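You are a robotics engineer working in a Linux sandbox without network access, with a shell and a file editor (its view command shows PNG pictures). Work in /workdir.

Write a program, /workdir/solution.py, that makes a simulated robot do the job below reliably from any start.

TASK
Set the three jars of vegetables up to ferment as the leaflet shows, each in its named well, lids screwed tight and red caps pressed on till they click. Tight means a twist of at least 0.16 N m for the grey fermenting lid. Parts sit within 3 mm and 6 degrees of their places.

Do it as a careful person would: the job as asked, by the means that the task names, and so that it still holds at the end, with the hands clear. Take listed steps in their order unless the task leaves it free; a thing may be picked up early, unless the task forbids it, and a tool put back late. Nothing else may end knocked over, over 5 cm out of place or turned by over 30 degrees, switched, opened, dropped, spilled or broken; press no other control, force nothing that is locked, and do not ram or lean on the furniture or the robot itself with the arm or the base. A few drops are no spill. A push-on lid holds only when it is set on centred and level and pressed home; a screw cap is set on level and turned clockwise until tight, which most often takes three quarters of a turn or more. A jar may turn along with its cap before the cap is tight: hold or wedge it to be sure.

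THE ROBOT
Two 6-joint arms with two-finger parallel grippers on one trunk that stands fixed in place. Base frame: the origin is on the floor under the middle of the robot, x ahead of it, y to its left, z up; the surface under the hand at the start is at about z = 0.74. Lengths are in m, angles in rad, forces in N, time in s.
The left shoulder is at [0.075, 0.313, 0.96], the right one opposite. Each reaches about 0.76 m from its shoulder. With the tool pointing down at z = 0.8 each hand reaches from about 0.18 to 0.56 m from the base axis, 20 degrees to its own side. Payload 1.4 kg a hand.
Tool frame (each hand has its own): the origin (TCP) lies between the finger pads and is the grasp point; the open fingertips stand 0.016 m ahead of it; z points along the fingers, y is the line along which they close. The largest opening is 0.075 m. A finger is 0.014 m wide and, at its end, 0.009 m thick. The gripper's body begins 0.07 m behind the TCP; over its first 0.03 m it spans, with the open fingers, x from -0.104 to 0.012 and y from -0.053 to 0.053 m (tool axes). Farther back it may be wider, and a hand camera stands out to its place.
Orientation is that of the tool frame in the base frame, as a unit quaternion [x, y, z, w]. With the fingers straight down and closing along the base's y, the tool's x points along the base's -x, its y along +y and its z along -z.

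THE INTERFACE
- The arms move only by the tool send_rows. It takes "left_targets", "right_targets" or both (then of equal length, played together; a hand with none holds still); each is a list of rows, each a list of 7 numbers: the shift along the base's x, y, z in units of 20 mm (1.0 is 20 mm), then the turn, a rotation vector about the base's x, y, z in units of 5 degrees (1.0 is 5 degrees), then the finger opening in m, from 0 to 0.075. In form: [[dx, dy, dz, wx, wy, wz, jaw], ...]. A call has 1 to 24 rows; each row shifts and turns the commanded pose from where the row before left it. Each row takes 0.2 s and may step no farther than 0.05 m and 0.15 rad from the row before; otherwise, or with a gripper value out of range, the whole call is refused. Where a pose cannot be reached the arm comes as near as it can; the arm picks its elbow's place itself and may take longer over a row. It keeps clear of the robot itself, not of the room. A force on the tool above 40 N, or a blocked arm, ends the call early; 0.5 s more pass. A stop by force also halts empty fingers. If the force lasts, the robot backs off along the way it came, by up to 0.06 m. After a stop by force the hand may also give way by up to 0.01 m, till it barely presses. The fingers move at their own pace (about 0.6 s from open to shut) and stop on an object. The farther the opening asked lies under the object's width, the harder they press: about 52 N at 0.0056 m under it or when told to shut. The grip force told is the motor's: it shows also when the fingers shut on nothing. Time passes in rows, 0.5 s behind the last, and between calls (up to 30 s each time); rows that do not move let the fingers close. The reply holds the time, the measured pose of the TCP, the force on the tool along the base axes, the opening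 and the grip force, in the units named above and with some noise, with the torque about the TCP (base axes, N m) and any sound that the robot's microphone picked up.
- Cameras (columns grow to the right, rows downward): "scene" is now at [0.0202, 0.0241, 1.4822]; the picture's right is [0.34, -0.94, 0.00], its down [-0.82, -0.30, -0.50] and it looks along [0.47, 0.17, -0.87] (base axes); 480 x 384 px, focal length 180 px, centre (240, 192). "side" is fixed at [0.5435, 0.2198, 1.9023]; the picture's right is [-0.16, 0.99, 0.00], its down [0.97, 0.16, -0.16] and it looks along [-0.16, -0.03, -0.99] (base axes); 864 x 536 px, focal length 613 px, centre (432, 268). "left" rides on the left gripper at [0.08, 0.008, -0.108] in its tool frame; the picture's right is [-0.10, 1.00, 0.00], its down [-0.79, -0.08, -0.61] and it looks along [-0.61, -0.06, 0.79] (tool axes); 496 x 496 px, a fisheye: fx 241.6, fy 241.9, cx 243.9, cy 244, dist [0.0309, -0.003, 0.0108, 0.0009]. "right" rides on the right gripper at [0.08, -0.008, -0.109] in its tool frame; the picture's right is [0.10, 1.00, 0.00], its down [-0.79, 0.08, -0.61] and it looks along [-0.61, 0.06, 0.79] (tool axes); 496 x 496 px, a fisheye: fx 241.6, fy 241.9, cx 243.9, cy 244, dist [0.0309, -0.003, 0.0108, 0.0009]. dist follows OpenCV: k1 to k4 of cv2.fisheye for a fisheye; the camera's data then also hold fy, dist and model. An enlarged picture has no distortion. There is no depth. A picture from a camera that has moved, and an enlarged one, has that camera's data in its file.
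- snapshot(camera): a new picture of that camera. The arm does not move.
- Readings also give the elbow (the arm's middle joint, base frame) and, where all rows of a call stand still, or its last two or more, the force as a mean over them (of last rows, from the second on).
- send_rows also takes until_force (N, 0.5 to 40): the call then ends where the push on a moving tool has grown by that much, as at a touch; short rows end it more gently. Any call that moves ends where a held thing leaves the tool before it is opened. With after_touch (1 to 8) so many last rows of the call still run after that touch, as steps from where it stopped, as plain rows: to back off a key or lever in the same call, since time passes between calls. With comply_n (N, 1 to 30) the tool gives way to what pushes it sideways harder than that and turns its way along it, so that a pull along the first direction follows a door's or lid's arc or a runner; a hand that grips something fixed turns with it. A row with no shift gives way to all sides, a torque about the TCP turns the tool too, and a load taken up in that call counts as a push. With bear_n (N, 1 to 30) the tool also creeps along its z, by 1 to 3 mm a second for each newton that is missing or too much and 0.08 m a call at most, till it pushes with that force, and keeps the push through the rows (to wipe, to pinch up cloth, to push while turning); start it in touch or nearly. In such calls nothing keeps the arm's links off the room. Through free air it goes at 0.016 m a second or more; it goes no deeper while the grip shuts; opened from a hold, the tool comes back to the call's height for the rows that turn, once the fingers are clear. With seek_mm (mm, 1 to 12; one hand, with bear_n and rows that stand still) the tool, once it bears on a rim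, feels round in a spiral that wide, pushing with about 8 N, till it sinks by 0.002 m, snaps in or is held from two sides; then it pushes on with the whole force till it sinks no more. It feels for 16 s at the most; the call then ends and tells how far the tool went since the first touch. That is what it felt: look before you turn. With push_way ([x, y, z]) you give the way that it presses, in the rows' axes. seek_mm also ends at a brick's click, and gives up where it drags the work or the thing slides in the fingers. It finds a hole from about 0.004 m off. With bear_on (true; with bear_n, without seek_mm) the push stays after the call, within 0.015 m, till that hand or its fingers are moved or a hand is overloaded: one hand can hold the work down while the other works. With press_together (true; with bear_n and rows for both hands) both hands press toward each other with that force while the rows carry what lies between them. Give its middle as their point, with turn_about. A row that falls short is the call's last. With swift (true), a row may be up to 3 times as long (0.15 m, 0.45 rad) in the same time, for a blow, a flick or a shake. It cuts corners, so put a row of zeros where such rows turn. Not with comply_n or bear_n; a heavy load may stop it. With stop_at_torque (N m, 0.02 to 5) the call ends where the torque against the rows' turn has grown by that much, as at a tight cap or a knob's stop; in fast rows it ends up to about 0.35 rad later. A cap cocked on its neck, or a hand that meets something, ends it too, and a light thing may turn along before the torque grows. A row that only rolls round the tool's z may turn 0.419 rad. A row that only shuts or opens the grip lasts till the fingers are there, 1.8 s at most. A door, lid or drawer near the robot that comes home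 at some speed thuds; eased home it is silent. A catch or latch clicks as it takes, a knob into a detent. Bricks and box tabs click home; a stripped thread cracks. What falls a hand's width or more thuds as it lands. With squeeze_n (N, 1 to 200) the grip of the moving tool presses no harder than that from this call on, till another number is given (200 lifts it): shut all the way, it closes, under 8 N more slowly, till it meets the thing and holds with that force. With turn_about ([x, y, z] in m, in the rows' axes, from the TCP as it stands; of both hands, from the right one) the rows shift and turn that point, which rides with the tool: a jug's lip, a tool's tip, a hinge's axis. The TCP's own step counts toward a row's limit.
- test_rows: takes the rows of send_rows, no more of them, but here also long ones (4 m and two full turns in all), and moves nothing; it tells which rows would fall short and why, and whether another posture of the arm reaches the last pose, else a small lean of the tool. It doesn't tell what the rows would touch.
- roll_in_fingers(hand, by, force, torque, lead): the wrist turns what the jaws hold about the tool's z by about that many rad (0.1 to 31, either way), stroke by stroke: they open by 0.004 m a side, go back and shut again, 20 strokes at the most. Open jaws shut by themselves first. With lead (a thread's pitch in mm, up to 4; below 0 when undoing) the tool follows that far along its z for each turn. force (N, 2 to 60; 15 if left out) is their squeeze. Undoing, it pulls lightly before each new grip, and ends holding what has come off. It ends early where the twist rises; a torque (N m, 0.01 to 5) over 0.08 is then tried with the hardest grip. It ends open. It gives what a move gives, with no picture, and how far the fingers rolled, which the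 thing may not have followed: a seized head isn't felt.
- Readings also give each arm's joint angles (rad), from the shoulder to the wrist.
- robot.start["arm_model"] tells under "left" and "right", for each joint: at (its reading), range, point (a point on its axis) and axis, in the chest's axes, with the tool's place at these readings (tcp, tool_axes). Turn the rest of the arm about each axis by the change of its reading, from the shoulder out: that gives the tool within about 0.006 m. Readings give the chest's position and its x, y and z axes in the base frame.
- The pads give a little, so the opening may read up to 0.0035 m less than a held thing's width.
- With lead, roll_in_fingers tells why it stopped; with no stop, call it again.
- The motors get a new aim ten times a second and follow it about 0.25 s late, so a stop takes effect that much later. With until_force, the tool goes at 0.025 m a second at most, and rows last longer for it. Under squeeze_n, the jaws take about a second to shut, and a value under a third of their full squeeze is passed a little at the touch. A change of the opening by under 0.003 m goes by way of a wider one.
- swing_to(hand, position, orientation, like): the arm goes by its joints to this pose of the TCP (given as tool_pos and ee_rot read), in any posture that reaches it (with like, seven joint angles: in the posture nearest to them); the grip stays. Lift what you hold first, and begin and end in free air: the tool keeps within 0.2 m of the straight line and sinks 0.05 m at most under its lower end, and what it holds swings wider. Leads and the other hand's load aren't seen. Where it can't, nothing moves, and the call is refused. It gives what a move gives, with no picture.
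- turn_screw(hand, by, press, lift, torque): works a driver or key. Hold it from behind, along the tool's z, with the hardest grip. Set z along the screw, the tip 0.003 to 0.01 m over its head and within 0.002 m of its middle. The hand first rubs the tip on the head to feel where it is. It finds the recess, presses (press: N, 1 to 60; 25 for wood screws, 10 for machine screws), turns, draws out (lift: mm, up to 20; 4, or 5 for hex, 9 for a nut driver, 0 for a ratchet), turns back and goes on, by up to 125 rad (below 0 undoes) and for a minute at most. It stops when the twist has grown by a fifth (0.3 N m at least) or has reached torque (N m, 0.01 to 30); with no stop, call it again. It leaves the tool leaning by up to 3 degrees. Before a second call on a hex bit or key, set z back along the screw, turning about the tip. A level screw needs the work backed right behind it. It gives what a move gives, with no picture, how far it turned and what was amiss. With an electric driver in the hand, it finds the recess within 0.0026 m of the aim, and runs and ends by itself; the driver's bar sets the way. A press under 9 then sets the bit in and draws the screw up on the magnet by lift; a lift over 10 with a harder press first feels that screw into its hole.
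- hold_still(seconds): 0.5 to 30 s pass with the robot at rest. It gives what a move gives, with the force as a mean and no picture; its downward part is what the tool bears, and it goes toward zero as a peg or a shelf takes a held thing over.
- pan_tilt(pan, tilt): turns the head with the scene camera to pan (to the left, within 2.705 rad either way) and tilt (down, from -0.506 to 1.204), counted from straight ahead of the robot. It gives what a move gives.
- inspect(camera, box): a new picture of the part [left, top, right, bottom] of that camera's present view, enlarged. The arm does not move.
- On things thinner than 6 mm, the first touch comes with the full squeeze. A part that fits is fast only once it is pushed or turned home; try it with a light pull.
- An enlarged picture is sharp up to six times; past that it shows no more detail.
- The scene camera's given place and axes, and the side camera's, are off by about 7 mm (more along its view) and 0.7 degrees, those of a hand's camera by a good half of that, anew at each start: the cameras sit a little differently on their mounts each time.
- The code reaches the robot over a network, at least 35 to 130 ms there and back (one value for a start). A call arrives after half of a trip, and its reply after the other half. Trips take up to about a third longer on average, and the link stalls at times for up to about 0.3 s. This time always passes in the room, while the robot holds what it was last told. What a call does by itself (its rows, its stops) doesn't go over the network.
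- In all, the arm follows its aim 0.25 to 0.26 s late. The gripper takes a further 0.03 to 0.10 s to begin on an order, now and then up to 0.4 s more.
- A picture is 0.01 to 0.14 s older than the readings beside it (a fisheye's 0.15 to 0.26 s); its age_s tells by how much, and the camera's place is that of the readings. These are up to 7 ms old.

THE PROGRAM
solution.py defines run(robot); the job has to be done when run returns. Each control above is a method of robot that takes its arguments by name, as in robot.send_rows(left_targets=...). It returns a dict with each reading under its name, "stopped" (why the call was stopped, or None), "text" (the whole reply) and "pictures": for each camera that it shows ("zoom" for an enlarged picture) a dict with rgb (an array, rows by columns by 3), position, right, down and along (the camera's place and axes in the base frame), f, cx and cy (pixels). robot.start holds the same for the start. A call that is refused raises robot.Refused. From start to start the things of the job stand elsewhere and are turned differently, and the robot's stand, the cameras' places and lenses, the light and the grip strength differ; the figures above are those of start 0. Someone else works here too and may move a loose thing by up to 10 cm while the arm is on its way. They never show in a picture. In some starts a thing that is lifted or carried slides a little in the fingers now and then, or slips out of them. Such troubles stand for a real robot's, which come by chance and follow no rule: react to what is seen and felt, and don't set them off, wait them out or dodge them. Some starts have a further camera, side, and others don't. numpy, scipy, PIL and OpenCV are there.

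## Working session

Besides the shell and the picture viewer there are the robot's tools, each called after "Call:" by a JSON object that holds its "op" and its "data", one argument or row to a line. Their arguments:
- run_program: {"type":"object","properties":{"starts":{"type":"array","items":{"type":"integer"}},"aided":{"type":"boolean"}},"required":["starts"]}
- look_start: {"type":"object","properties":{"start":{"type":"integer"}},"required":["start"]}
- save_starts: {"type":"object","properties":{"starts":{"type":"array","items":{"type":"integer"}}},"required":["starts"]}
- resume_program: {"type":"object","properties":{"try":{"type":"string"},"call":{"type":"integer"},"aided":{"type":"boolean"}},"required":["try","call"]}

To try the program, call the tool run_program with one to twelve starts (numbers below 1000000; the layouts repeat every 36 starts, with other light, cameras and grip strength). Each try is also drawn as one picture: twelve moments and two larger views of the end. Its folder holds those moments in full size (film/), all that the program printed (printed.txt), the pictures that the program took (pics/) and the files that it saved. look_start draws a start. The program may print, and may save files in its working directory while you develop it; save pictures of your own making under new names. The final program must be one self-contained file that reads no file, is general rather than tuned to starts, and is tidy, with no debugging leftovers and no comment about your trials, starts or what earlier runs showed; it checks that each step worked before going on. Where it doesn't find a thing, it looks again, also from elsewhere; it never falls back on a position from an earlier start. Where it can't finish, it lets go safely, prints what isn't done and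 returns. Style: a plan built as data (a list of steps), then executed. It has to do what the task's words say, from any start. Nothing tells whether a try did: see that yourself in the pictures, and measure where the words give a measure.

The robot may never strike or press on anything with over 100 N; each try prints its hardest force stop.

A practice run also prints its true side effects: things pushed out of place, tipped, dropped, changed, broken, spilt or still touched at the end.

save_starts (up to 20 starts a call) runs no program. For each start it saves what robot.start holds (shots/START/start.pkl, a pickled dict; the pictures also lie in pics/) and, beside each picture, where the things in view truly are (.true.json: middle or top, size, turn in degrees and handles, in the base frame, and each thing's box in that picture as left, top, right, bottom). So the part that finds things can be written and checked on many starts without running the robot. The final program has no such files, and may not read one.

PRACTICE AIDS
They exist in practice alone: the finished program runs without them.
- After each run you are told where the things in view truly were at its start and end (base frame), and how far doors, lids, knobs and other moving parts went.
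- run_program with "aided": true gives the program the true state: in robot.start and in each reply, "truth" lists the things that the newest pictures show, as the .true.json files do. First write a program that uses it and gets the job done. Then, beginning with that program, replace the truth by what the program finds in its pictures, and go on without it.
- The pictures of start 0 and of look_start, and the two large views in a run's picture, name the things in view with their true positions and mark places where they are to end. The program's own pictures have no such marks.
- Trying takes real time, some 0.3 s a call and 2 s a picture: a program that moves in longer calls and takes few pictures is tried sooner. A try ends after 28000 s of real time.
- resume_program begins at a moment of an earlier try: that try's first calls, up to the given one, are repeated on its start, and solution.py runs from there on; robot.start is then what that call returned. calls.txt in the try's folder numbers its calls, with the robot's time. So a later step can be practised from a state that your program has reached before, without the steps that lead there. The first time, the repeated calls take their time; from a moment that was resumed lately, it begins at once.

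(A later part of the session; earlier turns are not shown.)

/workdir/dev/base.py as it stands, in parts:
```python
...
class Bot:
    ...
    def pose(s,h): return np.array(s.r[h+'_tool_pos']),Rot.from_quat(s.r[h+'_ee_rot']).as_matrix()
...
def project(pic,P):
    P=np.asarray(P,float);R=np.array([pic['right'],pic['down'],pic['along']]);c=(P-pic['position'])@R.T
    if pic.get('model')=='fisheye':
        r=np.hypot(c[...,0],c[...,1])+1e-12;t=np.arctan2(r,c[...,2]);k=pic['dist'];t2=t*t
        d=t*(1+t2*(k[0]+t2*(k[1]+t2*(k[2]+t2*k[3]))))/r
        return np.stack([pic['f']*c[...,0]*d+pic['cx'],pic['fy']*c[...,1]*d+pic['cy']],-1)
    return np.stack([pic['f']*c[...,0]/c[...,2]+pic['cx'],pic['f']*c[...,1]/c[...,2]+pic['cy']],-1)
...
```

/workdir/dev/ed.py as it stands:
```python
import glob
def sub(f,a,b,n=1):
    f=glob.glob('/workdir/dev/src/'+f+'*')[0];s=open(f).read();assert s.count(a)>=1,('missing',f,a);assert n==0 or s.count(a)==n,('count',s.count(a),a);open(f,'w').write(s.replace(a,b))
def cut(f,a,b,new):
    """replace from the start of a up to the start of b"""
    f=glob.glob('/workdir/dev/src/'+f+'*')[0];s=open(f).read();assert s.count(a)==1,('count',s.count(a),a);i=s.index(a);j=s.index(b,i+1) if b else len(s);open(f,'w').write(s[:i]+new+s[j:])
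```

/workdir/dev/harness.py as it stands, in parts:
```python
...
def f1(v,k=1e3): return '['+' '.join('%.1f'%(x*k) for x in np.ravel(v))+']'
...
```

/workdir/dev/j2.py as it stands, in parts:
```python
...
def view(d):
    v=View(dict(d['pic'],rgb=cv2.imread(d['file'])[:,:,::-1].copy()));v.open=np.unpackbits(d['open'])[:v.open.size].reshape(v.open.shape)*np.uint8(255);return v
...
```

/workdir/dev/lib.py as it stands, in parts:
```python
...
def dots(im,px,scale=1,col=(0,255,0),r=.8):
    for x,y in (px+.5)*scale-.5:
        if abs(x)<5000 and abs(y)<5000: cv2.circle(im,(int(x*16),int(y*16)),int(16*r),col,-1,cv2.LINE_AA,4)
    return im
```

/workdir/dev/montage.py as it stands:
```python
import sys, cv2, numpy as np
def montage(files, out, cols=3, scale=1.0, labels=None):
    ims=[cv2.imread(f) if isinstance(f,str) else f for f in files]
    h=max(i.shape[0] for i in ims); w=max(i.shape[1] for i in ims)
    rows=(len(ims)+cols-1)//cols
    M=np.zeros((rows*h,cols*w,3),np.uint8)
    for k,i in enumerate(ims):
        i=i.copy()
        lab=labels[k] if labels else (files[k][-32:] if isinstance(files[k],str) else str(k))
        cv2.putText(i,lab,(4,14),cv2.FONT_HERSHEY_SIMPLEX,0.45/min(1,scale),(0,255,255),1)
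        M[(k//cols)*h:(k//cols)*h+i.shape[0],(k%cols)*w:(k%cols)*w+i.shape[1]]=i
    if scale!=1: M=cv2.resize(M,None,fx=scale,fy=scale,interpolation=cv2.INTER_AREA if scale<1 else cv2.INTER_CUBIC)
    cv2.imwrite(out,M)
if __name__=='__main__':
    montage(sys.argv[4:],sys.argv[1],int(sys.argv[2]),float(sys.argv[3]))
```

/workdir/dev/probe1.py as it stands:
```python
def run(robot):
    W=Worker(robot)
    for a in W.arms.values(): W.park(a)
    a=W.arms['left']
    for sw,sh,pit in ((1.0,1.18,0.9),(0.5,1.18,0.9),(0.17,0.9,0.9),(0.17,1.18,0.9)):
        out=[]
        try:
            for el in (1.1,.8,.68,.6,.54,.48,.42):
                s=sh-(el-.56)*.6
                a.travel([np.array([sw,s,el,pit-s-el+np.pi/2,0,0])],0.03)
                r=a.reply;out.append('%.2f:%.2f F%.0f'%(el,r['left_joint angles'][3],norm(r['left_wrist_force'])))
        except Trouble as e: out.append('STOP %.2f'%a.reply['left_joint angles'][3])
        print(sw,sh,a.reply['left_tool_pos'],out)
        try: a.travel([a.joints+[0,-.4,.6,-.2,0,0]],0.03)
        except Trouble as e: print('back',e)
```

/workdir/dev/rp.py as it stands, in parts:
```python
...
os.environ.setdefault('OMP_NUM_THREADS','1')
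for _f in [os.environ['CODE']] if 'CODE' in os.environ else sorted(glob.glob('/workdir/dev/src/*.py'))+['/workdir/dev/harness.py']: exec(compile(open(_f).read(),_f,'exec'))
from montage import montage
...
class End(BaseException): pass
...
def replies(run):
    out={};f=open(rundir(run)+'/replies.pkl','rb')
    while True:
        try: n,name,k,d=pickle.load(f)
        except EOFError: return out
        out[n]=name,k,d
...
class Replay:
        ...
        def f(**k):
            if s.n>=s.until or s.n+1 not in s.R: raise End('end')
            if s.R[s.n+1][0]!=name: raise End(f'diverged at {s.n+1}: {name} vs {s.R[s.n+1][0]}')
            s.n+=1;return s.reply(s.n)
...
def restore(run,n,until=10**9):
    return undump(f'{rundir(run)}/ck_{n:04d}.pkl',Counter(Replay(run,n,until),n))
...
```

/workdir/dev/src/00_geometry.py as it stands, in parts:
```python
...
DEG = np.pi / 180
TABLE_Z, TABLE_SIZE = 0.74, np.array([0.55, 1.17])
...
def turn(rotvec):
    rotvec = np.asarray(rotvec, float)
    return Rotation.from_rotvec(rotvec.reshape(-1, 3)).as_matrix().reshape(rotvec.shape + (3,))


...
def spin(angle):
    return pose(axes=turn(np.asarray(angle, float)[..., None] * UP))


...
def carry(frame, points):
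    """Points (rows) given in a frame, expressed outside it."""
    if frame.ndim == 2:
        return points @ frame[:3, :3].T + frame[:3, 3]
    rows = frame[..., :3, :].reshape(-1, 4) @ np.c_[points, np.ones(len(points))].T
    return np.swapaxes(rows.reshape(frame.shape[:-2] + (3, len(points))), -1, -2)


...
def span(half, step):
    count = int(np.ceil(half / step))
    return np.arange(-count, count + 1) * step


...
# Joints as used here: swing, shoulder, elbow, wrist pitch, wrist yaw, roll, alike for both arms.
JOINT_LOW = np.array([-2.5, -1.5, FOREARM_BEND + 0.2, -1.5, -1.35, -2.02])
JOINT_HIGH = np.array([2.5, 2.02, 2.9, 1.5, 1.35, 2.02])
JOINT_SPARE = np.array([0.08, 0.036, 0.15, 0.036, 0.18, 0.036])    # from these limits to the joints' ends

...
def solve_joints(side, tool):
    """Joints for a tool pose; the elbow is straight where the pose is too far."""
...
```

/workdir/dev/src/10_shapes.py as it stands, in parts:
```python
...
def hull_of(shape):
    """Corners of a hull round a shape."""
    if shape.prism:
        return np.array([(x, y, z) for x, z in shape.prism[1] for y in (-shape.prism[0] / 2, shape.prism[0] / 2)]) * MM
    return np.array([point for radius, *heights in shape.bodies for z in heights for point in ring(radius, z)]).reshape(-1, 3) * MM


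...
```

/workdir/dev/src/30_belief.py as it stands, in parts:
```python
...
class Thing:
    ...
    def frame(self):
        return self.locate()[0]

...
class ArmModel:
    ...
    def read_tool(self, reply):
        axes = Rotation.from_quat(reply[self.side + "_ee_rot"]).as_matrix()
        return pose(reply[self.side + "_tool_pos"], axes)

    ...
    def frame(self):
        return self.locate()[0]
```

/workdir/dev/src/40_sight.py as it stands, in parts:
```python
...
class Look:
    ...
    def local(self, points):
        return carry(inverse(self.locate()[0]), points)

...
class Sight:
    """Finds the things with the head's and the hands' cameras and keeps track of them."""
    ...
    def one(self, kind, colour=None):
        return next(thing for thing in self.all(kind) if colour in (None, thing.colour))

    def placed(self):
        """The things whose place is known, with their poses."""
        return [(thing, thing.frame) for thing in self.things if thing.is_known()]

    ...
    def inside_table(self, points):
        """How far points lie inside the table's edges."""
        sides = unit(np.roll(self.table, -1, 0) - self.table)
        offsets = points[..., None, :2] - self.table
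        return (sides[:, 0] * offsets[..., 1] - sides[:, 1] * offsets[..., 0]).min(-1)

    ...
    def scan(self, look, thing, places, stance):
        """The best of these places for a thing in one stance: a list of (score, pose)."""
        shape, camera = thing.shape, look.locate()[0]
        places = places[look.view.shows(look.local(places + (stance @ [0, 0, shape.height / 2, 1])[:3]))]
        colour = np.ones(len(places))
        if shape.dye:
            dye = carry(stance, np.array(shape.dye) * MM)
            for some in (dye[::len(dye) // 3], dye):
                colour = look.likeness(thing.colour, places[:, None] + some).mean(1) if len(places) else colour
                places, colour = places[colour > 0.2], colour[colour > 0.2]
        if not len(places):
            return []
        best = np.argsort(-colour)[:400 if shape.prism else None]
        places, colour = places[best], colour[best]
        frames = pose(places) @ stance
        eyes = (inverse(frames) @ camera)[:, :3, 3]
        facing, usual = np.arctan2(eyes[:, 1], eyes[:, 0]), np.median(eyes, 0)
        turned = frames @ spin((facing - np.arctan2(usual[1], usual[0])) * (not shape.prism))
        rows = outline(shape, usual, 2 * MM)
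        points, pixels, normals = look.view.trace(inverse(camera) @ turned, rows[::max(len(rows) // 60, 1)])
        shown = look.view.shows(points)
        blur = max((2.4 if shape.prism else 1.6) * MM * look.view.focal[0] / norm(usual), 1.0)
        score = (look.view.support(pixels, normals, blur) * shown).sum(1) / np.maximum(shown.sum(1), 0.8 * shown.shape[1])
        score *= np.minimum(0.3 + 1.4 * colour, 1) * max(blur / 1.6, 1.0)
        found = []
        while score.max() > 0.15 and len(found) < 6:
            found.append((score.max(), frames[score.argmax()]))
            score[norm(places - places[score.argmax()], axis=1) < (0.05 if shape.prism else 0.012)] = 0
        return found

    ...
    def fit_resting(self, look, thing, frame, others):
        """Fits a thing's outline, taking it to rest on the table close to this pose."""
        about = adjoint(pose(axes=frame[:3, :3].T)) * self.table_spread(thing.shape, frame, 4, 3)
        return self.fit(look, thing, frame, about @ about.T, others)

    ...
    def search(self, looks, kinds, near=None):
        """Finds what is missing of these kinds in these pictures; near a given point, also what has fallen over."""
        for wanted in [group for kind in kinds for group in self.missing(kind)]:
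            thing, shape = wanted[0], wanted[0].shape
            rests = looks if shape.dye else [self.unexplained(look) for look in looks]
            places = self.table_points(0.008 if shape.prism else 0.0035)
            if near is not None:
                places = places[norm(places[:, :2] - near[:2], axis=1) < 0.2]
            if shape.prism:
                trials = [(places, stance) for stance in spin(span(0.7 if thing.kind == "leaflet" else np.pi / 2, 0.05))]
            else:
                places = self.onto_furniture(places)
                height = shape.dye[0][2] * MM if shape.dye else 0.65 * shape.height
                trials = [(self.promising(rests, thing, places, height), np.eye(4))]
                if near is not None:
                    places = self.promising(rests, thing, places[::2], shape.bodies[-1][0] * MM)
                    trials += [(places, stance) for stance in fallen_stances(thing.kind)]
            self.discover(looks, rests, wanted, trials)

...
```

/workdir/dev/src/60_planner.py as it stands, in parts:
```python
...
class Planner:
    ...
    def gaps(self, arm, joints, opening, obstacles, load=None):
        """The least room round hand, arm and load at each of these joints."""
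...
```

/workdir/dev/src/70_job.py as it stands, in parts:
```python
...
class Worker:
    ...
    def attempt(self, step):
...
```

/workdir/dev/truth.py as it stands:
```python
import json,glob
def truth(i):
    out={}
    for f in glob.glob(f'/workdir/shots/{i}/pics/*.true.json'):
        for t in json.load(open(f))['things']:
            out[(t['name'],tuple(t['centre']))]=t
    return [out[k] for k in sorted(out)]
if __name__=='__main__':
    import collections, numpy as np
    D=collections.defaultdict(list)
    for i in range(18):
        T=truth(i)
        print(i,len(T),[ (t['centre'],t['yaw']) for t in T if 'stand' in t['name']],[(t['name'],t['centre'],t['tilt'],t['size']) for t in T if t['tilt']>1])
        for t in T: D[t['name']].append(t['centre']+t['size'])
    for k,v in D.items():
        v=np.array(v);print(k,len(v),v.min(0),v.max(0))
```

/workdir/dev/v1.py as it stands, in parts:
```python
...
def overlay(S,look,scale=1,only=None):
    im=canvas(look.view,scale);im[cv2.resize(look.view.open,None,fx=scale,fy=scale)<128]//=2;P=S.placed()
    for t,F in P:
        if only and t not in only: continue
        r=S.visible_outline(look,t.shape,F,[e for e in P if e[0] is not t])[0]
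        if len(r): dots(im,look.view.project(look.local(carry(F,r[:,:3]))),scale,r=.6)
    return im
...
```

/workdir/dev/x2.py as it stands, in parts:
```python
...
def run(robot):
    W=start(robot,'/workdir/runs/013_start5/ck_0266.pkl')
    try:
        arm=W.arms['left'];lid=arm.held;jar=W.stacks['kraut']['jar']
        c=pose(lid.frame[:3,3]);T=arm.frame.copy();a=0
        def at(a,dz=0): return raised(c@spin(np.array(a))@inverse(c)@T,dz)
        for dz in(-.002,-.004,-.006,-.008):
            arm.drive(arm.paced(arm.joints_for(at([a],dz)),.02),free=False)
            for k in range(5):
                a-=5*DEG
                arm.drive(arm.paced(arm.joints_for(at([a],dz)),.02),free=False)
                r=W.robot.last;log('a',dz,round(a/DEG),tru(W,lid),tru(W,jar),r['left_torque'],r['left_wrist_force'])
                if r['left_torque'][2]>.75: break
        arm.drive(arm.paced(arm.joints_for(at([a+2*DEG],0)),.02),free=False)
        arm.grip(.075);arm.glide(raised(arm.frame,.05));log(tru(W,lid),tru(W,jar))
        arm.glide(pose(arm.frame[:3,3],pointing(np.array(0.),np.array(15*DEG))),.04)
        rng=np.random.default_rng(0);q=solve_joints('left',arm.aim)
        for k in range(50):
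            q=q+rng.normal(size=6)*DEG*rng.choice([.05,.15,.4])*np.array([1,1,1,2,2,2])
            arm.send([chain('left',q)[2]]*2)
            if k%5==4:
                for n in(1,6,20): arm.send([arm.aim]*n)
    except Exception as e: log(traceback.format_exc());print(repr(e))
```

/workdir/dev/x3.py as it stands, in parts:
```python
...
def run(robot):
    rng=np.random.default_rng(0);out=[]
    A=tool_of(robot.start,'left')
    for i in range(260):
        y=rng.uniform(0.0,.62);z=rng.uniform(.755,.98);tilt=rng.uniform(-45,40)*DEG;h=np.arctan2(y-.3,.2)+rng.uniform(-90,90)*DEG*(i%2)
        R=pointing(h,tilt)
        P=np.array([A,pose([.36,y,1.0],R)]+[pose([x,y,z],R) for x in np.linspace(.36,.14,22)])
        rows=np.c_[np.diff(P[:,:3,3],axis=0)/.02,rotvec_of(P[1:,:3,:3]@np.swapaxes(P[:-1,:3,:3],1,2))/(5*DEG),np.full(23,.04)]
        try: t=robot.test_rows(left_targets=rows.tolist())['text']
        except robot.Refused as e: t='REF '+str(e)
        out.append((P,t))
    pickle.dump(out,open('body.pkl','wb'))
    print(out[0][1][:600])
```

Call:
{"op": "run_program", "data": {
  "starts": [43,7],
  "aided": true
}}

```text
start 43: the program ran to its end; ended at 70 s after 31 calls; force stops 3, the hardest at 40 N; side effects: none; picture: runs/027_start43/film.png
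truly, at the start (base frame, m): fermenting jar stand middle [0.42, 0.115, 0.754], turned -90.0 degrees; kraut jar middle [0.389, 0.363, 0.792], turned -11.0 degrees; stoneware weight middle [0.499, 0.341, 0.755], turned -177.0 degrees; clear airlock middle [0.49, -0.162, 0.774], turned 45.0 degrees; yellow airlock float middle [0.607, -0.035, 0.755], turned 105.0 degrees; beet jar middle [0.59, 0.352, 0.792], turned -163.0 degrees; stoneware weight middle [0.544, 0.441, 0.755], turned -29.0 degrees; clear airlock middle [0.41, -0.361, 0.774], turned -36.0 degrees; yellow airlock float middle [0.455, -0.212, 0.755], turned -92.0 degrees; carrot jar middle [0.706, 0.41, 0.792], turned 52.0 degrees; stoneware weight middle [0.619, 0.507, 0.755], turned 16.0 degrees; clear airlock middle [0.533, -0.016, 0.774], turned -3.0 degrees; yellow airlock float middle [0.431, -0.159, 0.755], turned 89.0 degrees; grey fermenting lid middle [0.537, 0.251, 0.754], turned -138.0 degrees; red airlock cap middle [0.319, 0.207, 0.746], turned 127.0 degrees; grey fermenting lid middle [0.399, -0.097, 0.754], turned -78.0 degrees
truly, at the end (base frame, m): fermenting jar stand middle [0.42, 0.115, 0.754], turned -90.0 degrees; kraut jar middle [0.389, 0.363, 0.792], turned -11.0 degrees; stoneware weight middle [0.499, 0.341, 0.755], turned -177.0 degrees; clear airlock middle [0.49, -0.162, 0.774], turned 45.0 degrees; yellow airlock float middle [0.607, -0.035, 0.755], turned 105.0 degrees; beet jar middle [0.59, 0.352, 0.792], turned -163.0 degrees; stoneware weight middle [0.544, 0.441, 0.755], turned -29.0 degrees; clear airlock middle [0.41, -0.361, 0.774], turned -36.0 degrees; yellow airlock float middle [0.455, -0.212, 0.755], turned -92.0 degrees; carrot jar middle [0.706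, 0.41, 0.792], turned 52.0 degrees; stoneware weight middle [0.619, 0.507, 0.755], turned 16.0 degrees; clear airlock middle [0.533, -0.016, 0.774], turned -3.0 degrees; yellow airlock float middle [0.431, -0.159, 0.755], turned 89.0 degrees; grey fermenting lid middle [0.537, 0.251, 0.754], turned -138.0 degrees; red airlock cap middle [0.319, 0.207, 0.746], turned 127.0 degrees; grey fermenting lid middle [0.399, -0.097, 0.754], turned -78.0 degrees
'STOP 0.56']
  drv <function Robot.__getattr__.<locals>.call at 0x7f5d3c57fc40> l n12 at[556.4 572.1 884.2] miss[5.2 3.2 5.2] F[3.8 1.7 -0.5] Tz -0.01 w 75.1  
  drv <function Robot.__getattr__.<locals>.call at 0x7f5d3c57fc40> l n10 at[581.5 388.7 999.2] miss[0.4 -0.8 -0.6] F[3.8 1.1 1.3] Tz -0.00 w 75.1  
  drv <function Robot.__getattr__.<locals>.call at 0x7f5d3c57fc40> l n7 at[611.0 395.4 1000.6] miss[-1.1 0.6 0.4] F[-4.7 -1.1 -2.9] Tz -0.01 w 75.1  
  drv <function Robot.__getattr__.<locals>.call at 0x7f5d3c57fc40> l n4 at[621.3 394.9 995.5] miss[-0.7 -1.6 -2.8] F[3.8 1.5 0.9] Tz -0.02 w 75.1  
  drv <function Robot.__getattr__.<locals>.call at 0x7f5d3c57fc40> l n3 at[628.2 397.7 998.2] miss[0.5 0.2 1.8] F[-4.7 -1.1 -1.6] Tz 0.04 w 75.1  
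  drv <function Robot.__getattr__.<locals>.call at 0x7f5d3c57fc40> l n3 at[630.9 396.6 991.7] miss[-0.6 -1.5 -3.0] F[2.8 0.7 0.2] Tz -0.00 w 75.1  
  drv <function Robot.__getattr__.<locals>.call at 0x7f5d3c57fc40> l n3 at[626.0 397.7 966.6] miss[-9.0 -1.0 -26.1] F[-4.2 -1.0 -4.1] Tz -0.01 w 75.1  
0.17 0.9 [0.626, 0.3977, 0.9666] ['1.10:1.11 F4', '0.80:0.80 F6', '0.68:0.66 F4', '0.60:0.59 F5', '0.54:0.54 F3', 'STOP 0.52']
  drv <function Robot.__getattr__.<locals>.call at 0x7f5d3c57fc40> l n12 at[567.6 388.2 1000.6] miss[4.7 1.4 10.1] F[4.4 0.5 0.9] Tz -0.01 w 75.1  
  drv <function Robot.__getattr__.<locals>.call at 0x7f5d3c57fc40> l n7 at[635.4 397.5 879.7] miss[-0.1 -1.3 -1.4] F[-0.4 -0.6 0.7] Tz -0.01 w 75.1  
  drv <function Robot.__getattr__.<locals>.call at 0x7f5d3c57fc40> l n7 at[664.3 405.0 872.9] miss[-1.1 1.1 0.2] F[-5.6 -0.4 0.1] Tz -0.00 w 75.1  
  drv <function Robot.__getattr__.<locals>.call at 0x7f5d3c57fc40> l n5 at[675.2 404.9 870.0] miss[0.8 -0.6 1.9] F[-5.5 -0.5 -0.1] Tz 0.03 w 75.1  
  drv <function Robot.__getattr__.<locals>.call at 0x7f5d3c57fc40> l n4 at[679.1 406.9 864.3] miss[-0.3 0.6 -0.4] F[-5.8 -0.9 0.4] Tz -0.00 w 75.1  
  drv <function Robot.__getattr__.<locals>.call at 0x7f5d3c57fc40> l n3 at[675.0 404.6 848.6] miss[-7.6 -2.3 -13.4] F[-30.2 -5.4 -5.9] Tz -0.02 w 75.1  
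  drv <function Robot.__getattr__.<locals>.call at 0x7f5d3c57fc40> l n3 at[668.0 405.0 833.1] miss[-17.4 -2.4 -26.0] F[2.8 0.6 0.8] Tz -0.04 w 75.1  
0.17 1.18 [0.668, 0.405, 0.8331] ['1.10:1.11 F1', '0.80:0.82 F6', '0.68:0.70 F6', '0.60:0.59 F6', '0.54:0.56 F31', 'STOP 0.58']
  drv <function Robot.__getattr__.<locals>.call at 0x7f5d3c57fc40> l n12 at[613.7 396.1 876.4] miss[5.6 1.5 4.9] F[4.6 0.5 -0.5] Tz 0.01 w 75.1

start 7: the program ran to its end; ended at 68 s after 31 calls; force stops 4, the hardest at 40 N; side effects: none; picture: runs/027_start7/film.png
truly, at the start (base frame, m): fermenting jar stand middle [0.42, 0.115, 0.754], turned -90.0 degrees; kraut jar middle [0.389, 0.363, 0.792], turned -11.0 degrees; stoneware weight middle [0.499, 0.341, 0.755], turned -177.0 degrees; clear airlock middle [0.49, -0.162, 0.774], turned 45.0 degrees; yellow airlock float middle [0.607, -0.035, 0.755], turned 105.0 degrees; beet jar middle [0.59, 0.352, 0.792], turned -163.0 degrees; stoneware weight middle [0.544, 0.441, 0.755], turned -29.0 degrees; clear airlock middle [0.41, -0.361, 0.774], turned -36.0 degrees; yellow airlock float middle [0.455, -0.212, 0.755], turned -92.0 degrees; carrot jar middle [0.706, 0.41, 0.792], turned 52.0 degrees; stoneware weight middle [0.619, 0.507, 0.755], turned 16.0 degrees; clear airlock middle [0.533, -0.016, 0.774], turned -3.0 degrees; yellow airlock float middle [0.431, -0.159, 0.755], turned 89.0 degrees; grey fermenting lid middle [0.537, 0.251, 0.754], turned -138.0 degrees; red airlock cap middle [0.319, 0.207, 0.746], turned 127.0 degrees; grey fermenting lid middle [0.399, -0.097, 0.754], turned -78.0 degrees
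truly, at the end (base frame, m): fermenting jar stand middle [0.42, 0.115, 0.754], turned -90.0 degrees; kraut jar middle [0.389, 0.363, 0.792], turned -11.0 degrees; stoneware weight middle [0.499, 0.341, 0.755], turned -177.0 degrees; clear airlock middle [0.49, -0.162, 0.774], turned 45.0 degrees; yellow airlock float middle [0.607, -0.035, 0.755], turned 105.0 degrees; beet jar middle [0.59, 0.352, 0.792], turned -163.0 degrees; stoneware weight middle [0.544, 0.441, 0.755], turned -29.0 degrees; clear airlock middle [0.41, -0.361, 0.774], turned -36.0 degrees; yellow airlock float middle [0.455, -0.212, 0.755], turned -92.0 degrees; carrot jar middle [0.706, 0.41, 0.792], turned 52.0 degrees; stoneware weight middle [0.619, 0.507, 0.755], turned 16.0 degrees; clear airlock middle [0.533, -0.016, 0.774], turned -3.0 degrees; yellow airlock float middle [0.431, -0.159, 0.755], turned 89.0 degrees; grey fermenting lid middle [0.537, 0.251, 0.754], turned -138.0 degrees; red airlock cap middle [0.319, 0.207, 0.746], turned 127.0 degrees; grey fermenting lid middle [0.399, -0.097, 0.754], turned -78.0 degrees
, 'STOP 0.56']
  drv <function Robot.__getattr__.<locals>.call at 0x7f18ec303c40> l n12 at[558.4 572.9 881.4] miss[5.3 2.8 4.7] F[3.8 2.0 0.2] Tz 0.05 w 75.0  
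  drv <function Robot.__getattr__.<locals>.call at 0x7f18ec303c40> l n10 at[581.1 388.9 1001.1] miss[-0.0 -0.6 1.3] F[3.8 -0.4 1.5] Tz 0.02 w 75.0  
  drv <function Robot.__getattr__.<locals>.call at 0x7f18ec303c40> l n7 at[612.0 394.4 1000.5] miss[-0.1 -0.4 0.3] F[-3.4 0.3 -1.0] Tz 0.03 w 75.0  
  drv <function Robot.__getattr__.<locals>.call at 0x7f18ec303c40> l n4 at[621.5 396.6 998.0] miss[-0.5 0.1 -0.3] F[-5.1 -1.4 -1.2] Tz -0.03 w 75.0  
  drv <function Robot.__getattr__.<locals>.call at 0x7f18ec303c40> l n4 at[628.0 397.8 996.1] miss[0.3 0.3 -0.3] F[-3.9 -0.4 -1.3] Tz -0.01 w 75.0  
  drv <function Robot.__getattr__.<locals>.call at 0x7f18ec303c40> l n3 at[631.1 397.6 993.6] miss[-0.4 -0.5 -1.1] F[-4.6 -1.0 -1.5] Tz 0.00 w 75.0  
  drv <function Robot.__getattr__.<locals>.call at 0x7f18ec303c40> l n4 at[612.1 394.9 933.7] miss[-22.9 -3.8 -59.0] F[4.5 0.9 -0.7] Tz 0.02 w 75.0  
0.17 0.9 [0.6121, 0.3949, 0.9337] ['1.10:1.11 F4', '0.80:0.81 F4', '0.68:0.69 F5', '0.60:0.61 F4', '0.54:0.55 F5', 'STOP 0.53']
  drv <function Robot.__getattr__.<locals>.call at 0x7f18ec303c40> l n12 at[553.2 384.4 968.9] miss[3.9 0.3 8.7] F[4.0 1.6 0.6] Tz -0.04 w 75.0  
  drv <function Robot.__getattr__.<locals>.call at 0x7f18ec303c40> l n7 at[634.1 400.1 879.6] miss[-1.4 1.3 -1.5] F[1.4 -0.3 0.8] Tz 0.02 w 75.0  
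  drv <function Robot.__getattr__.<locals>.call at 0x7f18ec303c40> l n7 at[665.6 402.7 872.2] miss[0.2 -1.2 -0.5] F[-5.2 -1.5 0.0] Tz 0.00 w 75.0  
  drv <function Robot.__getattr__.<locals>.call at 0x7f18ec303c40> l n4 at[673.8 406.9 868.3] miss[-0.6 1.4 0.2] F[-6.2 0.0 -0.8] Tz 0.00 w 75.0  
  drv <function Robot.__getattr__.<locals>.call at 0x7f18ec303c40> l n4 at[679.2 406.2 863.8] miss[-0.2 -0.1 -0.9] F[-4.7 -0.9 0.6] Tz -0.01 w 75.0  
  drv <function Robot.__getattr__.<locals>.call at 0x7f18ec303c40> l n3 at[677.5 405.3 850.5] miss[-5.1 -1.6 -11.5] F[-26.2 -3.4 -4.1] Tz -0.02 w 75.0  
  drv <function Robot.__getattr__.<locals>.call at 0x7f18ec303c40> l n3 at[668.6 404.1 837.9] miss[-16.8 -3.3 -21.2] F[5.6 0.6 0.5] Tz 0.04 w 75.0  
0.17 1.18 [0.6686, 0.4041, 0.8379] ['1.10:1.10 F2', '0.80:0.81 F5', '0.68:0.69 F6', '0.60:0.62 F5', '0.54:0.55 F27', 'STOP 0.56']
  drv <function Robot.__getattr__.<locals>.call at 0x7f18ec303c40> l n12 at[615.8 394.7 881.5] miss[4.6 0.4 4.7] F[4.6 1.0 0.3] Tz 0.04 w 75.0
```

```bash
cd /workdir/runs; grep -h -v drv 027_start43/printed.txt 027_start7/printed.txt | cut -c1-200; cd /workdir/dev; cat > /tmp/a.py <<'E'
import sys;sys.path.insert(0,'/workdir/dev')
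from rp import *
for run,ns,s in (('025_start10',(202,203,338),'left'),('025_start11',(108,109),'right'),('026_start10',(137,215,308),'right'),('023_start4',(330,),'right'),('023_start9',(478,481),'right')):
    R=replies(run)
    for n in ns:
        d=R[n][2];print(run,n,np.round(d[s+'_joint angles'],2),d[s+'_tool_pos'],d[s+'_wrist_force'],d['stopped'], 'reach' in d['text'])
E
python /tmp/a.py
```

```text
1.0 1.18 [0.4028, 0.8351, 0.8515] ['1.10:1.11 F4', '0.80:0.81 F3', '0.68:0.69 F6', '0.60:0.61 F6', '0.54:0.51 F4', '0.48:0.50 F4', '0.42:0.43 F14']
0.5 1.18 [0.6031, 0.5973, 0.8406] ['1.10:1.10 F2', '0.80:0.80 F6', '0.68:0.68 F4', '0.60:0.61 F5', '0.54:0.53 F16', 'STOP 0.56']
0.17 0.9 [0.626, 0.3977, 0.9666] ['1.10:1.11 F4', '0.80:0.80 F6', '0.68:0.66 F4', '0.60:0.59 F5', '0.54:0.54 F3', 'STOP 0.52']
0.17 1.18 [0.668, 0.405, 0.8331] ['1.10:1.11 F1', '0.80:0.82 F6', '0.68:0.70 F6', '0.60:0.59 F6', '0.54:0.56 F31', 'STOP 0.58']
1.0 1.18 [0.3952, 0.8223, 0.8268] ['1.10:1.10 F2', '0.80:0.81 F5', '0.68:0.67 F7', '0.60:0.59 F7', '0.54:0.54 F5', '0.48:0.50 F4', 'STOP 0.45']
0.5 1.18 [0.6046, 0.5983, 0.8378] ['1.10:1.10 F3', '0.80:0.81 F6', '0.68:0.70 F6', '0.60:0.61 F5', '0.54:0.53 F4', 'STOP 0.56']
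0.17 0.9 [0.6121, 0.3949, 0.9337] ['1.10:1.11 F4', '0.80:0.81 F4', '0.68:0.69 F5', '0.60:0.61 F4', '0.54:0.55 F5', 'STOP 0.53']
0.17 1.18 [0.6686, 0.4041, 0.8379] ['1.10:1.10 F2', '0.80:0.81 F5', '0.68:0.69 F6', '0.60:0.62 F5', '0.54:0.55 F27', 'STOP 0.56']
025_start10 202 [ 0.96  1.01  0.    0.33  1.47  1.28 -1.04] [0.3532, -0.1375, 0.9772] [-1.3, 1.2, -0.9] None False
025_start10 203 [ 1.4   1.15  0.    0.36  1.52  1.23 -1.23] [0.1301, -0.209, 0.8975] [-0.3, 1.7, 0.8] None True
025_start10 338 [0.02 0.94 0.   0.46 1.41 1.61 0.  ] [0.5607, 0.2951, 0.9766] [-3.7, 1.2, -1.0] None False
025_start11 108 [0.15 1.17 0.   0.5  1.   1.22 0.11] [0.6216, -0.1526, 0.8765] [-3.7, -0.9, -1.1] None False
025_start11 109 [0.15 1.18 0.   0.46 1.03 1.22 0.11] [0.6218, -0.1529, 0.8829] [-4.3, -0.7, -0.4] None False
026_start10 137 [-0.19  1.01  0.    0.42  1.43  1.58 -0.07] [0.5528, -0.4004, 0.9517] [0.6, 0.2, -0.2] None False
026_start10 215 [-0.19  1.05  0.    0.3   1.43  1.58 -0.07] [0.5692, -0.4024, 0.9628] [-1.0, 1.1, 0.6] None False
026_start10 308 [-0.19  1.06  0.    0.3   1.43  1.58 -0.07] [0.5692, -0.4029, 0.9572] [-0.4, -0.3, -0.4] None False
023_start4 330 [ 0.27  1.04  0.    0.48  1.01  1.55 -0.  ] [0.6285, -0.1384, 0.9425] [-4.4, 0.0, -0.7] None False
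023_start9 478 [0.14 1.38 0.   0.54 0.04 1.54 0.04] [0.787, -0.189, 0.8521] [-4.1, -0.5, -0.8] None False
023_start9 481 [ 0.15  1.45  0.    0.54 -0.02  1.55  0.04] [0.7858, -0.187, 0.8128] [-0.2, 0.8, 1.6] None False
```

```bash
cd /workdir/dev; cat > /tmp/e.py <<'E'
import sys;sys.path.insert(0,'/workdir/dev')
from ed import *
sub('00','FOREARM_BEND + 0.2, -1.5','FOREARM_BEND + 0.39, -1.5')
sub('00','np.array([0.08, 0.036, 0.15, 0.036, 0.18, 0.036])    # from these limits to the joints\' ends','np.array([0.08, 0.036, 0.08, 0.036, 0.18, 0.036])    # how far these limits may be overstepped')
E
python /tmp/e.py; cat p2.py | head -40; cat topple.py | head -20; sed -n '/^STEP lid for the carrot  try 0/,/^STEP lid for the carrot  try 1/p' /workdir/runs/026_start13/log.txt | cut -c1-200 | head -24
```

```text
# offline planner dry run on the saved layouts: truth parts + furniture found in the side picture
from lib import *
from truth import truth
import sys,time,types
src=open('src/70_job.py').read()
def world(i):
    st=pickle.load(open(f'../shots/{i}/start.pkl','rb'));W=Worker(types.SimpleNamespace(start=st));S=W.sight
    f=f'furn{i}.pkl'
    if not os.path.exists(f):
        v=View(st['pictures']['side']);look=Look(v,lambda:fixed(v.told),None);S.table=S.find_table(look)
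        p=look.local(S.table_points(.012));t=sample(v.tone,v.project(p))[v.shows(p)];t=t[(t[:,1]-t[:,0]>.1)&(t[:,2]>4)];look.table_tone=np.median(t,0)
        S.search([look],('leaflet','rack','stand','jar','cap','lid'));T=[np.array(t['centre']) for t in truth(i)]
        pickle.dump((S.table,[(t.kind,t.frame) for t in S.things if t.known and (t.kind in('leaflet','rack') or t.kind in('lid','cap') and min(norm(t.middle-c) for c in T)>.035)]),open(f,'wb'))
        for t in S.things: t.known=False
    S.table,F=pickle.load(open(f,'rb'))
    for t in truth(i):
        k=t['name'].split()[-1];c=np.array(t['centre'])
        th=S.one('jar',t['name'].split()[0]) if k=='jar' else next(x for x in S.all(k) if not x.known)
        if k=='stand':
            S.lay(th,pose([*c[:2],TABLE_Z])@spin(t['yaw']*DEG+np.pi/2),2)
            for j,n in enumerate(VEGETABLES): S.one('well',n).put(th,pose([0,(1-j)*WELL_PITCH,WELL_FLOOR]),np.zeros(6),np.zeros(6))
        elif t['tilt']>45: S.lay(th,pose([*c[:2],TABLE_Z])@spin(t['yaw']*DEG)@pose([-.034,0,.017],turn([0,np.pi/2,0])),2)
        else: S.lay(th,pose([*c[:2],TABLE_Z]),2)
    for k,fr in F:
        for x in S.all(k):
            if not x.known: S.lay(x,fr,2);break
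    for a in W.arms.values(): a.joints=W.park_joints(a)
    S.aimed={'left','right'}
    return W,[k for k,_ in F]
def do(W,m,base):
    a,t=m.arm,m.thing;part=m.part;P=W.planner
    for o in W.arms.values():
        if o is not a: P.route(o,W.park_joints(o));o.joints=W.park_joints(o)
    tool=t.frame@m.grasp;a.opening=a.jaw=part.opening;P.route(a,a.joints_for(raised(tool,part.hover)))
    t.put(a,inverse(m.grasp),np.zeros(6),np.zeros(6));a.held=t;a.opening=part.width;a.jaw=0;a.part=part;a.joints=a.joints_for(raised(tool,.025));tl=tilt_of(a)
    try:
        if m.spot is None: c,gr=P.fittings(a,t,base,tl);g2=a.joints_for(holding_for(a,lambda:base.frame,gr[0])(part.mouth+.025))
        else: c,gr=P.grasps(a,t,pose(m.spot),part,tl);g2=a.joints_for(holding_for(a,lambda:pose(m.spot),gr[0])(.02))
        P.route(a,g2);a.joints=g2
    finally:
FALLEN=[]
def topple(self,step,kind):
    S=self.sight
    if any(lean(t.frame)>1 or not t.known for t in S.all(kind)):
        FALLEN.extend(t for t in S.all(kind) if lean(t.frame)>1 or not t.known);return
    rng=np.random.default_rng(int(abs(self.robot.start['left_tool_pos'][0])*1e5)+len(FALLEN))
    ms=[]
    for t in S.all(kind):
        for arm in self.arms.values():
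            c,g=self.planner.grasps(arm,t,t.frame);room=min(shape_distance(s,carry(inverse(F),t.middle[None]))[0] for s,F in self.planner.obstacles(t))
            ms.append(Move(c.min()-20*min(room,.09),arm,t,PARTS[kind],g[c.argmin()]))
    m=min(ms,key=lambda m:m.cost);self.pick(m);arm,t=m.arm,m.thing;FALLEN.append(t)
    arm.rise(.012);foot=pose(t.frame[:3,3])
    for _ in range(50):
        a=rng.uniform(0,2*np.pi);r=np.array([np.cos(a),np.sin(a),0])*(18 if kind=='airlock' else 48)*DEG
        T=foot@pose(axes=turn(r))@inverse(foot)@arm.frame
        j=arm.joints_for(T)
        if joint_room(j)>.05 and (kind=='airlock' or abs(unit(r)@arm.frame[:3,1])>.8) and self.planner.gaps(arm,j[None],.05,self.planner.obstacles())[0]>.004: break
    arm.glide(T);arm.held=None;arm.grip(WIDE_OPEN);S.lose(t);arm.rise(.06);step.done=True
    log('TOPPLED',kind,f1(t.last_seen),'top toward',f1(np.cross(unit(r),UP),1))
STEP lid for the carrot  try 0 call 253 cpu 44 wall 430
PICK lid left at[715.4 494.6 753.7] cost 1.89 tilt 50 short 0 place ('[510.0 465.0 740.0]', '[0.0 0.0 1.0]')
   TEXT 255 stopped in row 4 (left hand): the force on the tool passed its limit at 46 N (the readings are from after the stop); the commanded pose is now the measured one
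  drv 255 l n30 at[679.4 395.8 830.5] miss[-25.8 -97.5 27.2] F[-0.6 1.6 7.0] Tz -0.19 w 74.1  
TROUBLE Hindered('the left arm was stopped: stopped in row 4 (left hand): the force on the tool passed its limit at 46 N (the readings are from after the stop); the commanded pose is now the measured 
PRINT lid for the carrot: the left arm was stopped: stopped in row 4 (left hand): the force on the tool passed its limit at 46 N (the readings are from after the stop); the commanded pose is now the m
STEP lid for the carrot (recover) try 1 call 255 cpu 45 wall 436
  drv 256 l n8 at[679.2 401.3 871.2] miss[-0.1 5.5 -4.1] F[1.4 0.3 -1.3] Tz -0.02 w 74.0  
  drv 258 l n32 at[99.1 604.9 1010.6] miss[-2.5 -0.3 -0.7] F[-0.3 2.7 2.1] Tz 0.01 w 74.0  
  look 260 lea:none sta:0.85[-0.0 -0.0 0.0] rac:1.00[-0.1 0.1 0.1]  sta-true[-10.3 -9.2 -0.1] lean 0.2/0
  look 266 rac:0.93 cap:0.98 cap:0.95 cap:1.00 flo:1.00 flo:1.00 flo:1.00 air:0.83 air:0.84 
  look 266 sta:0.78 rac:1.00 wel:0.85 wel:0.86 wel:0.84 jar:0.86 cap:0.96 flo:1.00 flo:1.00 wei:0.71 lid:0.89 lid:0.95 air:0.84 
  look 266 sta:0.94 wel:0.95 lid:0.90 lid:0.96 
  look 266 rac:0.94 cap:0.91 flo:1.00 air:0.87 air:0.87 
  look 266 rac:1.00 flo:0.96 lid:0.93 lid:0.95 air:0.88 
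  look 266 lid:0.96 lid:0.97 
  SURVEY missing []
STEP lid for the carrot  try 1 call 266 cpu 48 wall 448
```

```bash
cd /workdir/dev; cat > /tmp/a.py <<'E'
import sys;sys.path.insert(0,'/workdir/dev')
from rp import *
run='026_start13';R=replies(run)
W,P=restore(run,255);S=W.sight;a=W.arms['left']
print(S.one('leaflet').frame[:3],S.table)
for n in (253,254,255):
    d=R[n][2];print(n,R[n][0],np.round(d['left_joint angles'],2),d['left_tool_pos'],d['left_wrist_force'],d['left_torque'])
rows=np.array(R[255][1]['left_targets']);print(np.round(rows[:,:3]*20))
q=solve_joints('left',a.read_tool(R[254][2]));
T=a.read_tool(R[254][2])
for r in rows[:6]:
    T=pose(T[:3,3]+r[:3]*.02,turn(r[3:6]*5*DEG)@T[:3,:3]);q=solve_joints('left',T)[None]
    print(f1(T[:3,3]),q.round(2),[(t.kind,round(W.planner.gaps(a,q,.075,[(t.shape,F)])[0]*1e3)) for t,F in S.placed() if t.kind!='well' and W.planner.gaps(a,q,.075,[(t.shape,F)])[0]<W.planner.gaps(a,q,.075,[])[0]],round(W.planner.gaps(a,q,.075,[])[0]*1e3))
E
python /tmp/a.py
```

```text
[[ 0.9653 -0.261   0.0003  0.8431]
 [ 0.261   0.9653 -0.0008  0.7052]
 [-0.0001  0.0009  1.      0.74  ]] [[ 0.285 -0.405]
 [ 0.835 -0.405]
 [ 0.835  0.765]
 [ 0.285  0.765]]Traceback (most recent call last):
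  File "/tmp/a.py", line 7, in <module>
    d=R[n][2];print(n,R[n][0],np.round(d['left_joint angles'],2),d['left_tool_pos'],d['left_wrist_force'],d['left_torque'])
                                       ~^^^^^^^^^^^^^^^^^^^^^
KeyError: 'left_joint angles'
```

```bash
cd /workdir/runs; for r in 023_start* 026_start*; do echo -n "$r: "; grep -h "FOUND \(leaflet\|stand\)" $r/log.txt | awk '{printf "%s %s %s sh %s | ", $2,$3,$4,$12}'; echo; done; cd /workdir/dev; python montage.py m.png 2 0.7 ../runs/026_start13/pics/002_zoom.png ../runs/026_start10/pics/002_zoom.png; ls ../runs/026_start13/pics | head -20 | tr '\n' ' '
```

```text
023_start1: leaflet [597.9 250.1 sh  | stand [369.3 256.2 sh -0.0] | 
023_start10: 
023_start12: leaflet [647.6 92.4 sh  | stand [401.3 175.2 sh -0.0] | 
023_start15: leaflet [661.2 260.5 sh  | stand [429.2 251.4 sh -0.0] | 
023_start2: leaflet [539.3 197.9 sh  | stand [319.7 187.7 sh -0.0] | 
023_start4: leaflet [613.1 151.2 sh  | stand [384.6 153.5 sh -0.0] | 
023_start5: leaflet [550.1 219.6 sh  | stand [360.0 195.6 sh -0.1] | 
023_start6: leaflet [659.6 215.7 sh  | stand [451.6 198.4 sh 0.0] | 
023_start8: leaflet [539.6 171.3 sh  | stand [310.3 151.8 sh -0.0] | 
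023_start9: leaflet [725.7 118.2 sh  | stand [493.4 110.9 sh 0.0] | 
026_start10: stand [309.8 66.6 sh 0.97 | leaflet [726.6 565.4 sh 0.45 | 
026_start11: leaflet [616.1 232.0 sh 0.82 | stand [399.6 228.5 sh 0.90 | 
026_start13: leaflet [829.9 698.0 sh 0.48 | stand [407.9 207.9 sh 0.95 | 
026_start14: leaflet [607.0 168.9 sh 0.90 | stand [385.9 155.3 sh 0.97 | 
026_start16: leaflet [651.0 215.4 sh 0.87 | stand [436.7 224.0 sh 0.91 | 
026_start17: leaflet [667.7 260.6 sh 0.78 | stand [407.3 311.6 sh 0.95 | 
026_start36: leaflet [595.1 252.4 sh 0.98 | stand [341.7 228.8 sh 0.92 | 
026_start39: leaflet [565.4 150.7 sh 0.98 | stand [328.4 128.4 sh 0.90 | 
026_start43: leaflet [644.0 110.6 sh 0.79 | stand [416.5 112.0 sh 0.89 | 
026_start5: leaflet [550.3 219.7 sh 0.98 | stand [360.4 195.3 sh 0.95 | 
000_left.json 000_left.png 000_right.json 000_right.png 000_scene.json 000_scene.png 000_side.json 000_side.png 006_scene.json 006_scene.png 007_zoom.json 007_zoom.png 008_zoom.json 008_zoom.png 009_zoom.json 009_zoom.png 010_zoom.json 010_zoom.png 011_zoom.json 011_zoom.png [ WARN:0@0.006] global loadsave.cpp:275 findDecoder imread_('../runs/026_start13/pics/002_zoom.png'): can't open/read file: check file path/integrity
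[ WARN:0@0.006] global loadsave.cpp:275 findDecoder imread_('../runs/026_start10/pics/002_zoom.png'): can't open/read file: check file path/integrity
Traceback (most recent call last):
  File "/workdir/dev/montage.py", line 15, in <module>
    montage(sys.argv[4:],sys.argv[1],int(sys.argv[2]),float(sys.argv[3]))
    ~~~~~~~^^^^^^^^^^^^^^^^^^^^^^^^^^^^^^^^^^^^^^^^^^^^^^^^^^^^^^^^^^^^^^
  File "/workdir/dev/montage.py", line 4, in montage
    h=max(i.shape[0] for i in ims); w=max(i.shape[1] for i in ims)
  File "/workdir/dev/montage.py", line 4, in <genexpr>
    h=max(i.shape[0] for i in ims); w=max(i.shape[1] for i in ims)
          ^^^^^^^
AttributeError: 'NoneType' object has no attribute 'shape'
```

```bash
cd /workdir/dev; cat > lf.py <<'E'
from rp import *
import sys
ims=[]
for run in sys.argv[1:]:
    W,P=restore(run,0);S=W.sight
    od=Sight.discover
    def disc(s,looks,rests,wanted,trials):
        od(s,looks,rests,wanted,trials)
        if wanted[0].kind=='leaflet':
            look=looks[0];finds=sorted([x for t in trials for x in s.scan(look,wanted[0],*t)],key=lambda f:-f[0])[:8]
            print(run,[(round(float(a),2),f1(F[:2,3]),round(s.fit_resting(look,wanted[0],F,[]).share,2)) for a,F in finds[:5]], wanted[0].known and f1(wanted[0].frame[:3,3]))
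            im=overlay(s,look,1);dots(im,look.view.project(look.local(np.c_[s.table,[TABLE_Z]*4])),1,(0,0,255),3);cv2.imwrite(f'/tmp/lf_{run}.png',im);ims.append(f'/tmp/lf_{run}.png');raise End()
    Sight.discover=disc
    LOG=open(os.devnull,'w')
    try: W.attempt(P[0])
    except End: pass
    Sight.discover=od
montage(ims,'m.png',2,1.0)
E
python lf.py 026_start13 026_start10
```

```text
STEP look round  try 0 call 0 cpu 0 wall 0
  drv 1 l n16 at[100.1 617.8 1018.7] miss[0.1 -2.2 -1.3] F[-0.9 -2.0 -0.5] Tz -0.01 w 74.9  
  drv 2 r n23 at[98.9 -620.3 1020.2] miss[-1.1 -0.3 0.2] F[-0.1 1.3 -1.1] Tz -0.03 w 74.8  
  look 6  
  FOUND leaflet [829.9 698.0 872.5] lean 0 [0.0 -0.0 1.0] share 0.48 None
026_start13 [(0.31, '[829.0 699.0]', 0.47), (0.31, '[829.0 699.0]', 0.45), (0.3, '[829.0 707.0]', 0.36), (0.3, '[829.0 699.0]', 0.47), (0.3, '[829.0 699.0]', 0.45)] [829.8 698.1 740.0]
STEP look round  try 0 call 0 cpu 1 wall 1
  drv 1 l n16 at[101.0 618.5 1018.8] miss[1.0 -1.5 -1.2] F[0.1 -1.0 -0.8] Tz -0.01 w 75.0  
  drv 2 r n17 at[98.7 -620.1 1020.8] miss[-1.3 -0.1 0.8] F[1.1 -2.7 1.8] Tz -0.03 w 75.1  
  look 6  
026_start10 [(0.32, '[729.0 565.0]', 0.43), (0.31, '[729.0 565.0]', 0.46), (0.3, '[729.0 565.0]', 0.44), (0.28, '[729.0 565.0]', 0.45), (0.27, '[729.0 565.0]', 0.41)] False
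```

View /workdir/dev/m.png

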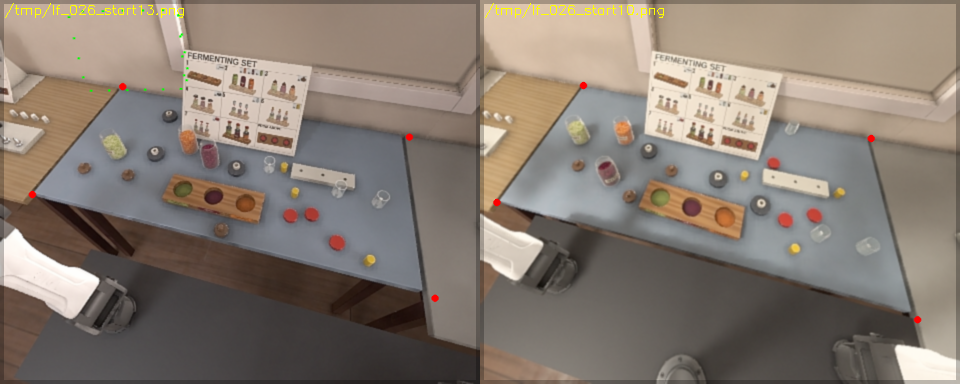

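```bash
cd /workdir/dev; cat > /tmp/e.py <<'E'
import sys;sys.path.insert(0,'/workdir/dev')
from ed import *
sub('40','''                trials = [(places, stance) for stance in spin(span(0.7 if thing.kind == "leaflet" else np.pi / 2, 0.05))]
''','''                foot = hull_of(shape)[hull_of(shape)[:, 2] == 0]
                trials = [(places[self.inside_table(places[:, None] + carry(stance, foot)).min(1) > -0.03], stance)
                          for stance in spin(span(0.7 if thing.kind == "leaflet" else np.pi / 2, 0.05))]
''')
sub('40','best = np.argsort(-colour)[:400 if shape.prism else None]','best = np.argsort(-colour)[:800 if shape.prism else None]')
E
python /tmp/e.py; python lf.py $(cd ../runs; ls -d 026*) | grep ^026 | cut -c1-230
```

```text
026_start10 [(0.83, '[545.0 93.0]', 1.0), (0.76, '[553.0 93.0]', 1.0), (0.72, '[545.0 101.0]', 1.0), (0.69, '[553.0 85.0]', 1.0), (0.61, '[553.0 77.0]', 1.0)] [548.8 93.0 740.0]
026_start11 [(0.74, '[615.0 227.0]', 0.97), (0.73, '[607.0 219.0]', 0.97), (0.72, '[607.0 227.0]', 0.97), (0.59, '[599.0 235.0]', 1.0), (0.59, '[615.0 211.0]', 0.97)] [605.9 224.2 740.1]
026_start13 [(0.74, '[637.0 203.0]', 0.98), (0.67, '[637.0 211.0]', 0.98), (0.64, '[645.0 203.0]', 0.98), (0.59, '[653.0 195.0]', 0.98), (0.59, '[645.0 219.0]', 1.0)] [639.1 205.4 739.9]
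026_start14 [(0.8, '[607.0 169.0]', 0.92), (0.75, '[607.0 177.0]', 1.0), (0.68, '[615.0 169.0]', 0.94), (0.62, '[615.0 161.0]', 0.88), (0.56, '[599.0 177.0]', 0.8)] [607.1 168.9 740.0]
026_start16 [(0.74, '[647.0 217.0]', 0.98), (0.74, '[655.0 209.0]', 1.0), (0.7, '[655.0 217.0]', 1.0), (0.64, '[663.0 209.0]', 0.85), (0.59, '[647.0 225.0]', 0.98)] [651.3 214.9 740.0]
026_start17 [(0.74, '[669.4 266.8]', 0.86), (0.72, '[661.4 266.8]', 0.79), (0.67, '[669.4 258.8]', 0.78), (0.59, '[677.4 258.8]', 0.89), (0.58, '[653.4 274.8]', 0.74)] [670.0 264.0 740.0]
026_start36 [(0.73, '[597.0 255.0]', 0.97), (0.7, '[589.0 255.0]', 0.97), (0.67, '[597.0 247.0]', 0.95), (0.6, '[589.0 263.0]', 0.97), (0.58, '[605.0 239.0]', 0.98)] [594.0 252.3 740.1]
026_start39 [(0.72, '[557.0 151.0]', 0.98), (0.71, '[565.0 159.0]', 0.98), (0.69, '[565.0 143.0]', 1.0), (0.6, '[573.0 143.0]', 0.92), (0.58, '[557.0 159.0]', 0.88)] [565.3 151.0 740.1]
026_start43 [(0.82, '[647.0 107.0]', 0.72), (0.7, '[647.0 99.0]', 0.81), (0.69, '[647.0 115.0]', 0.78), (0.63, '[655.0 99.0]', 0.8), (0.56, '[655.0 91.0]', 0.82)] [649.6 100.5 740.0]
026_start5 [(0.79, '[551.2 215.9]', 1.0), (0.78, '[551.2 223.9]', 1.0), (0.64, '[559.2 207.9]', 1.0), (0.61, '[551.2 231.9]', 0.98), (0.57, '[567.2 207.9]', 0.69)] [549.9 219.8 740.1]
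```

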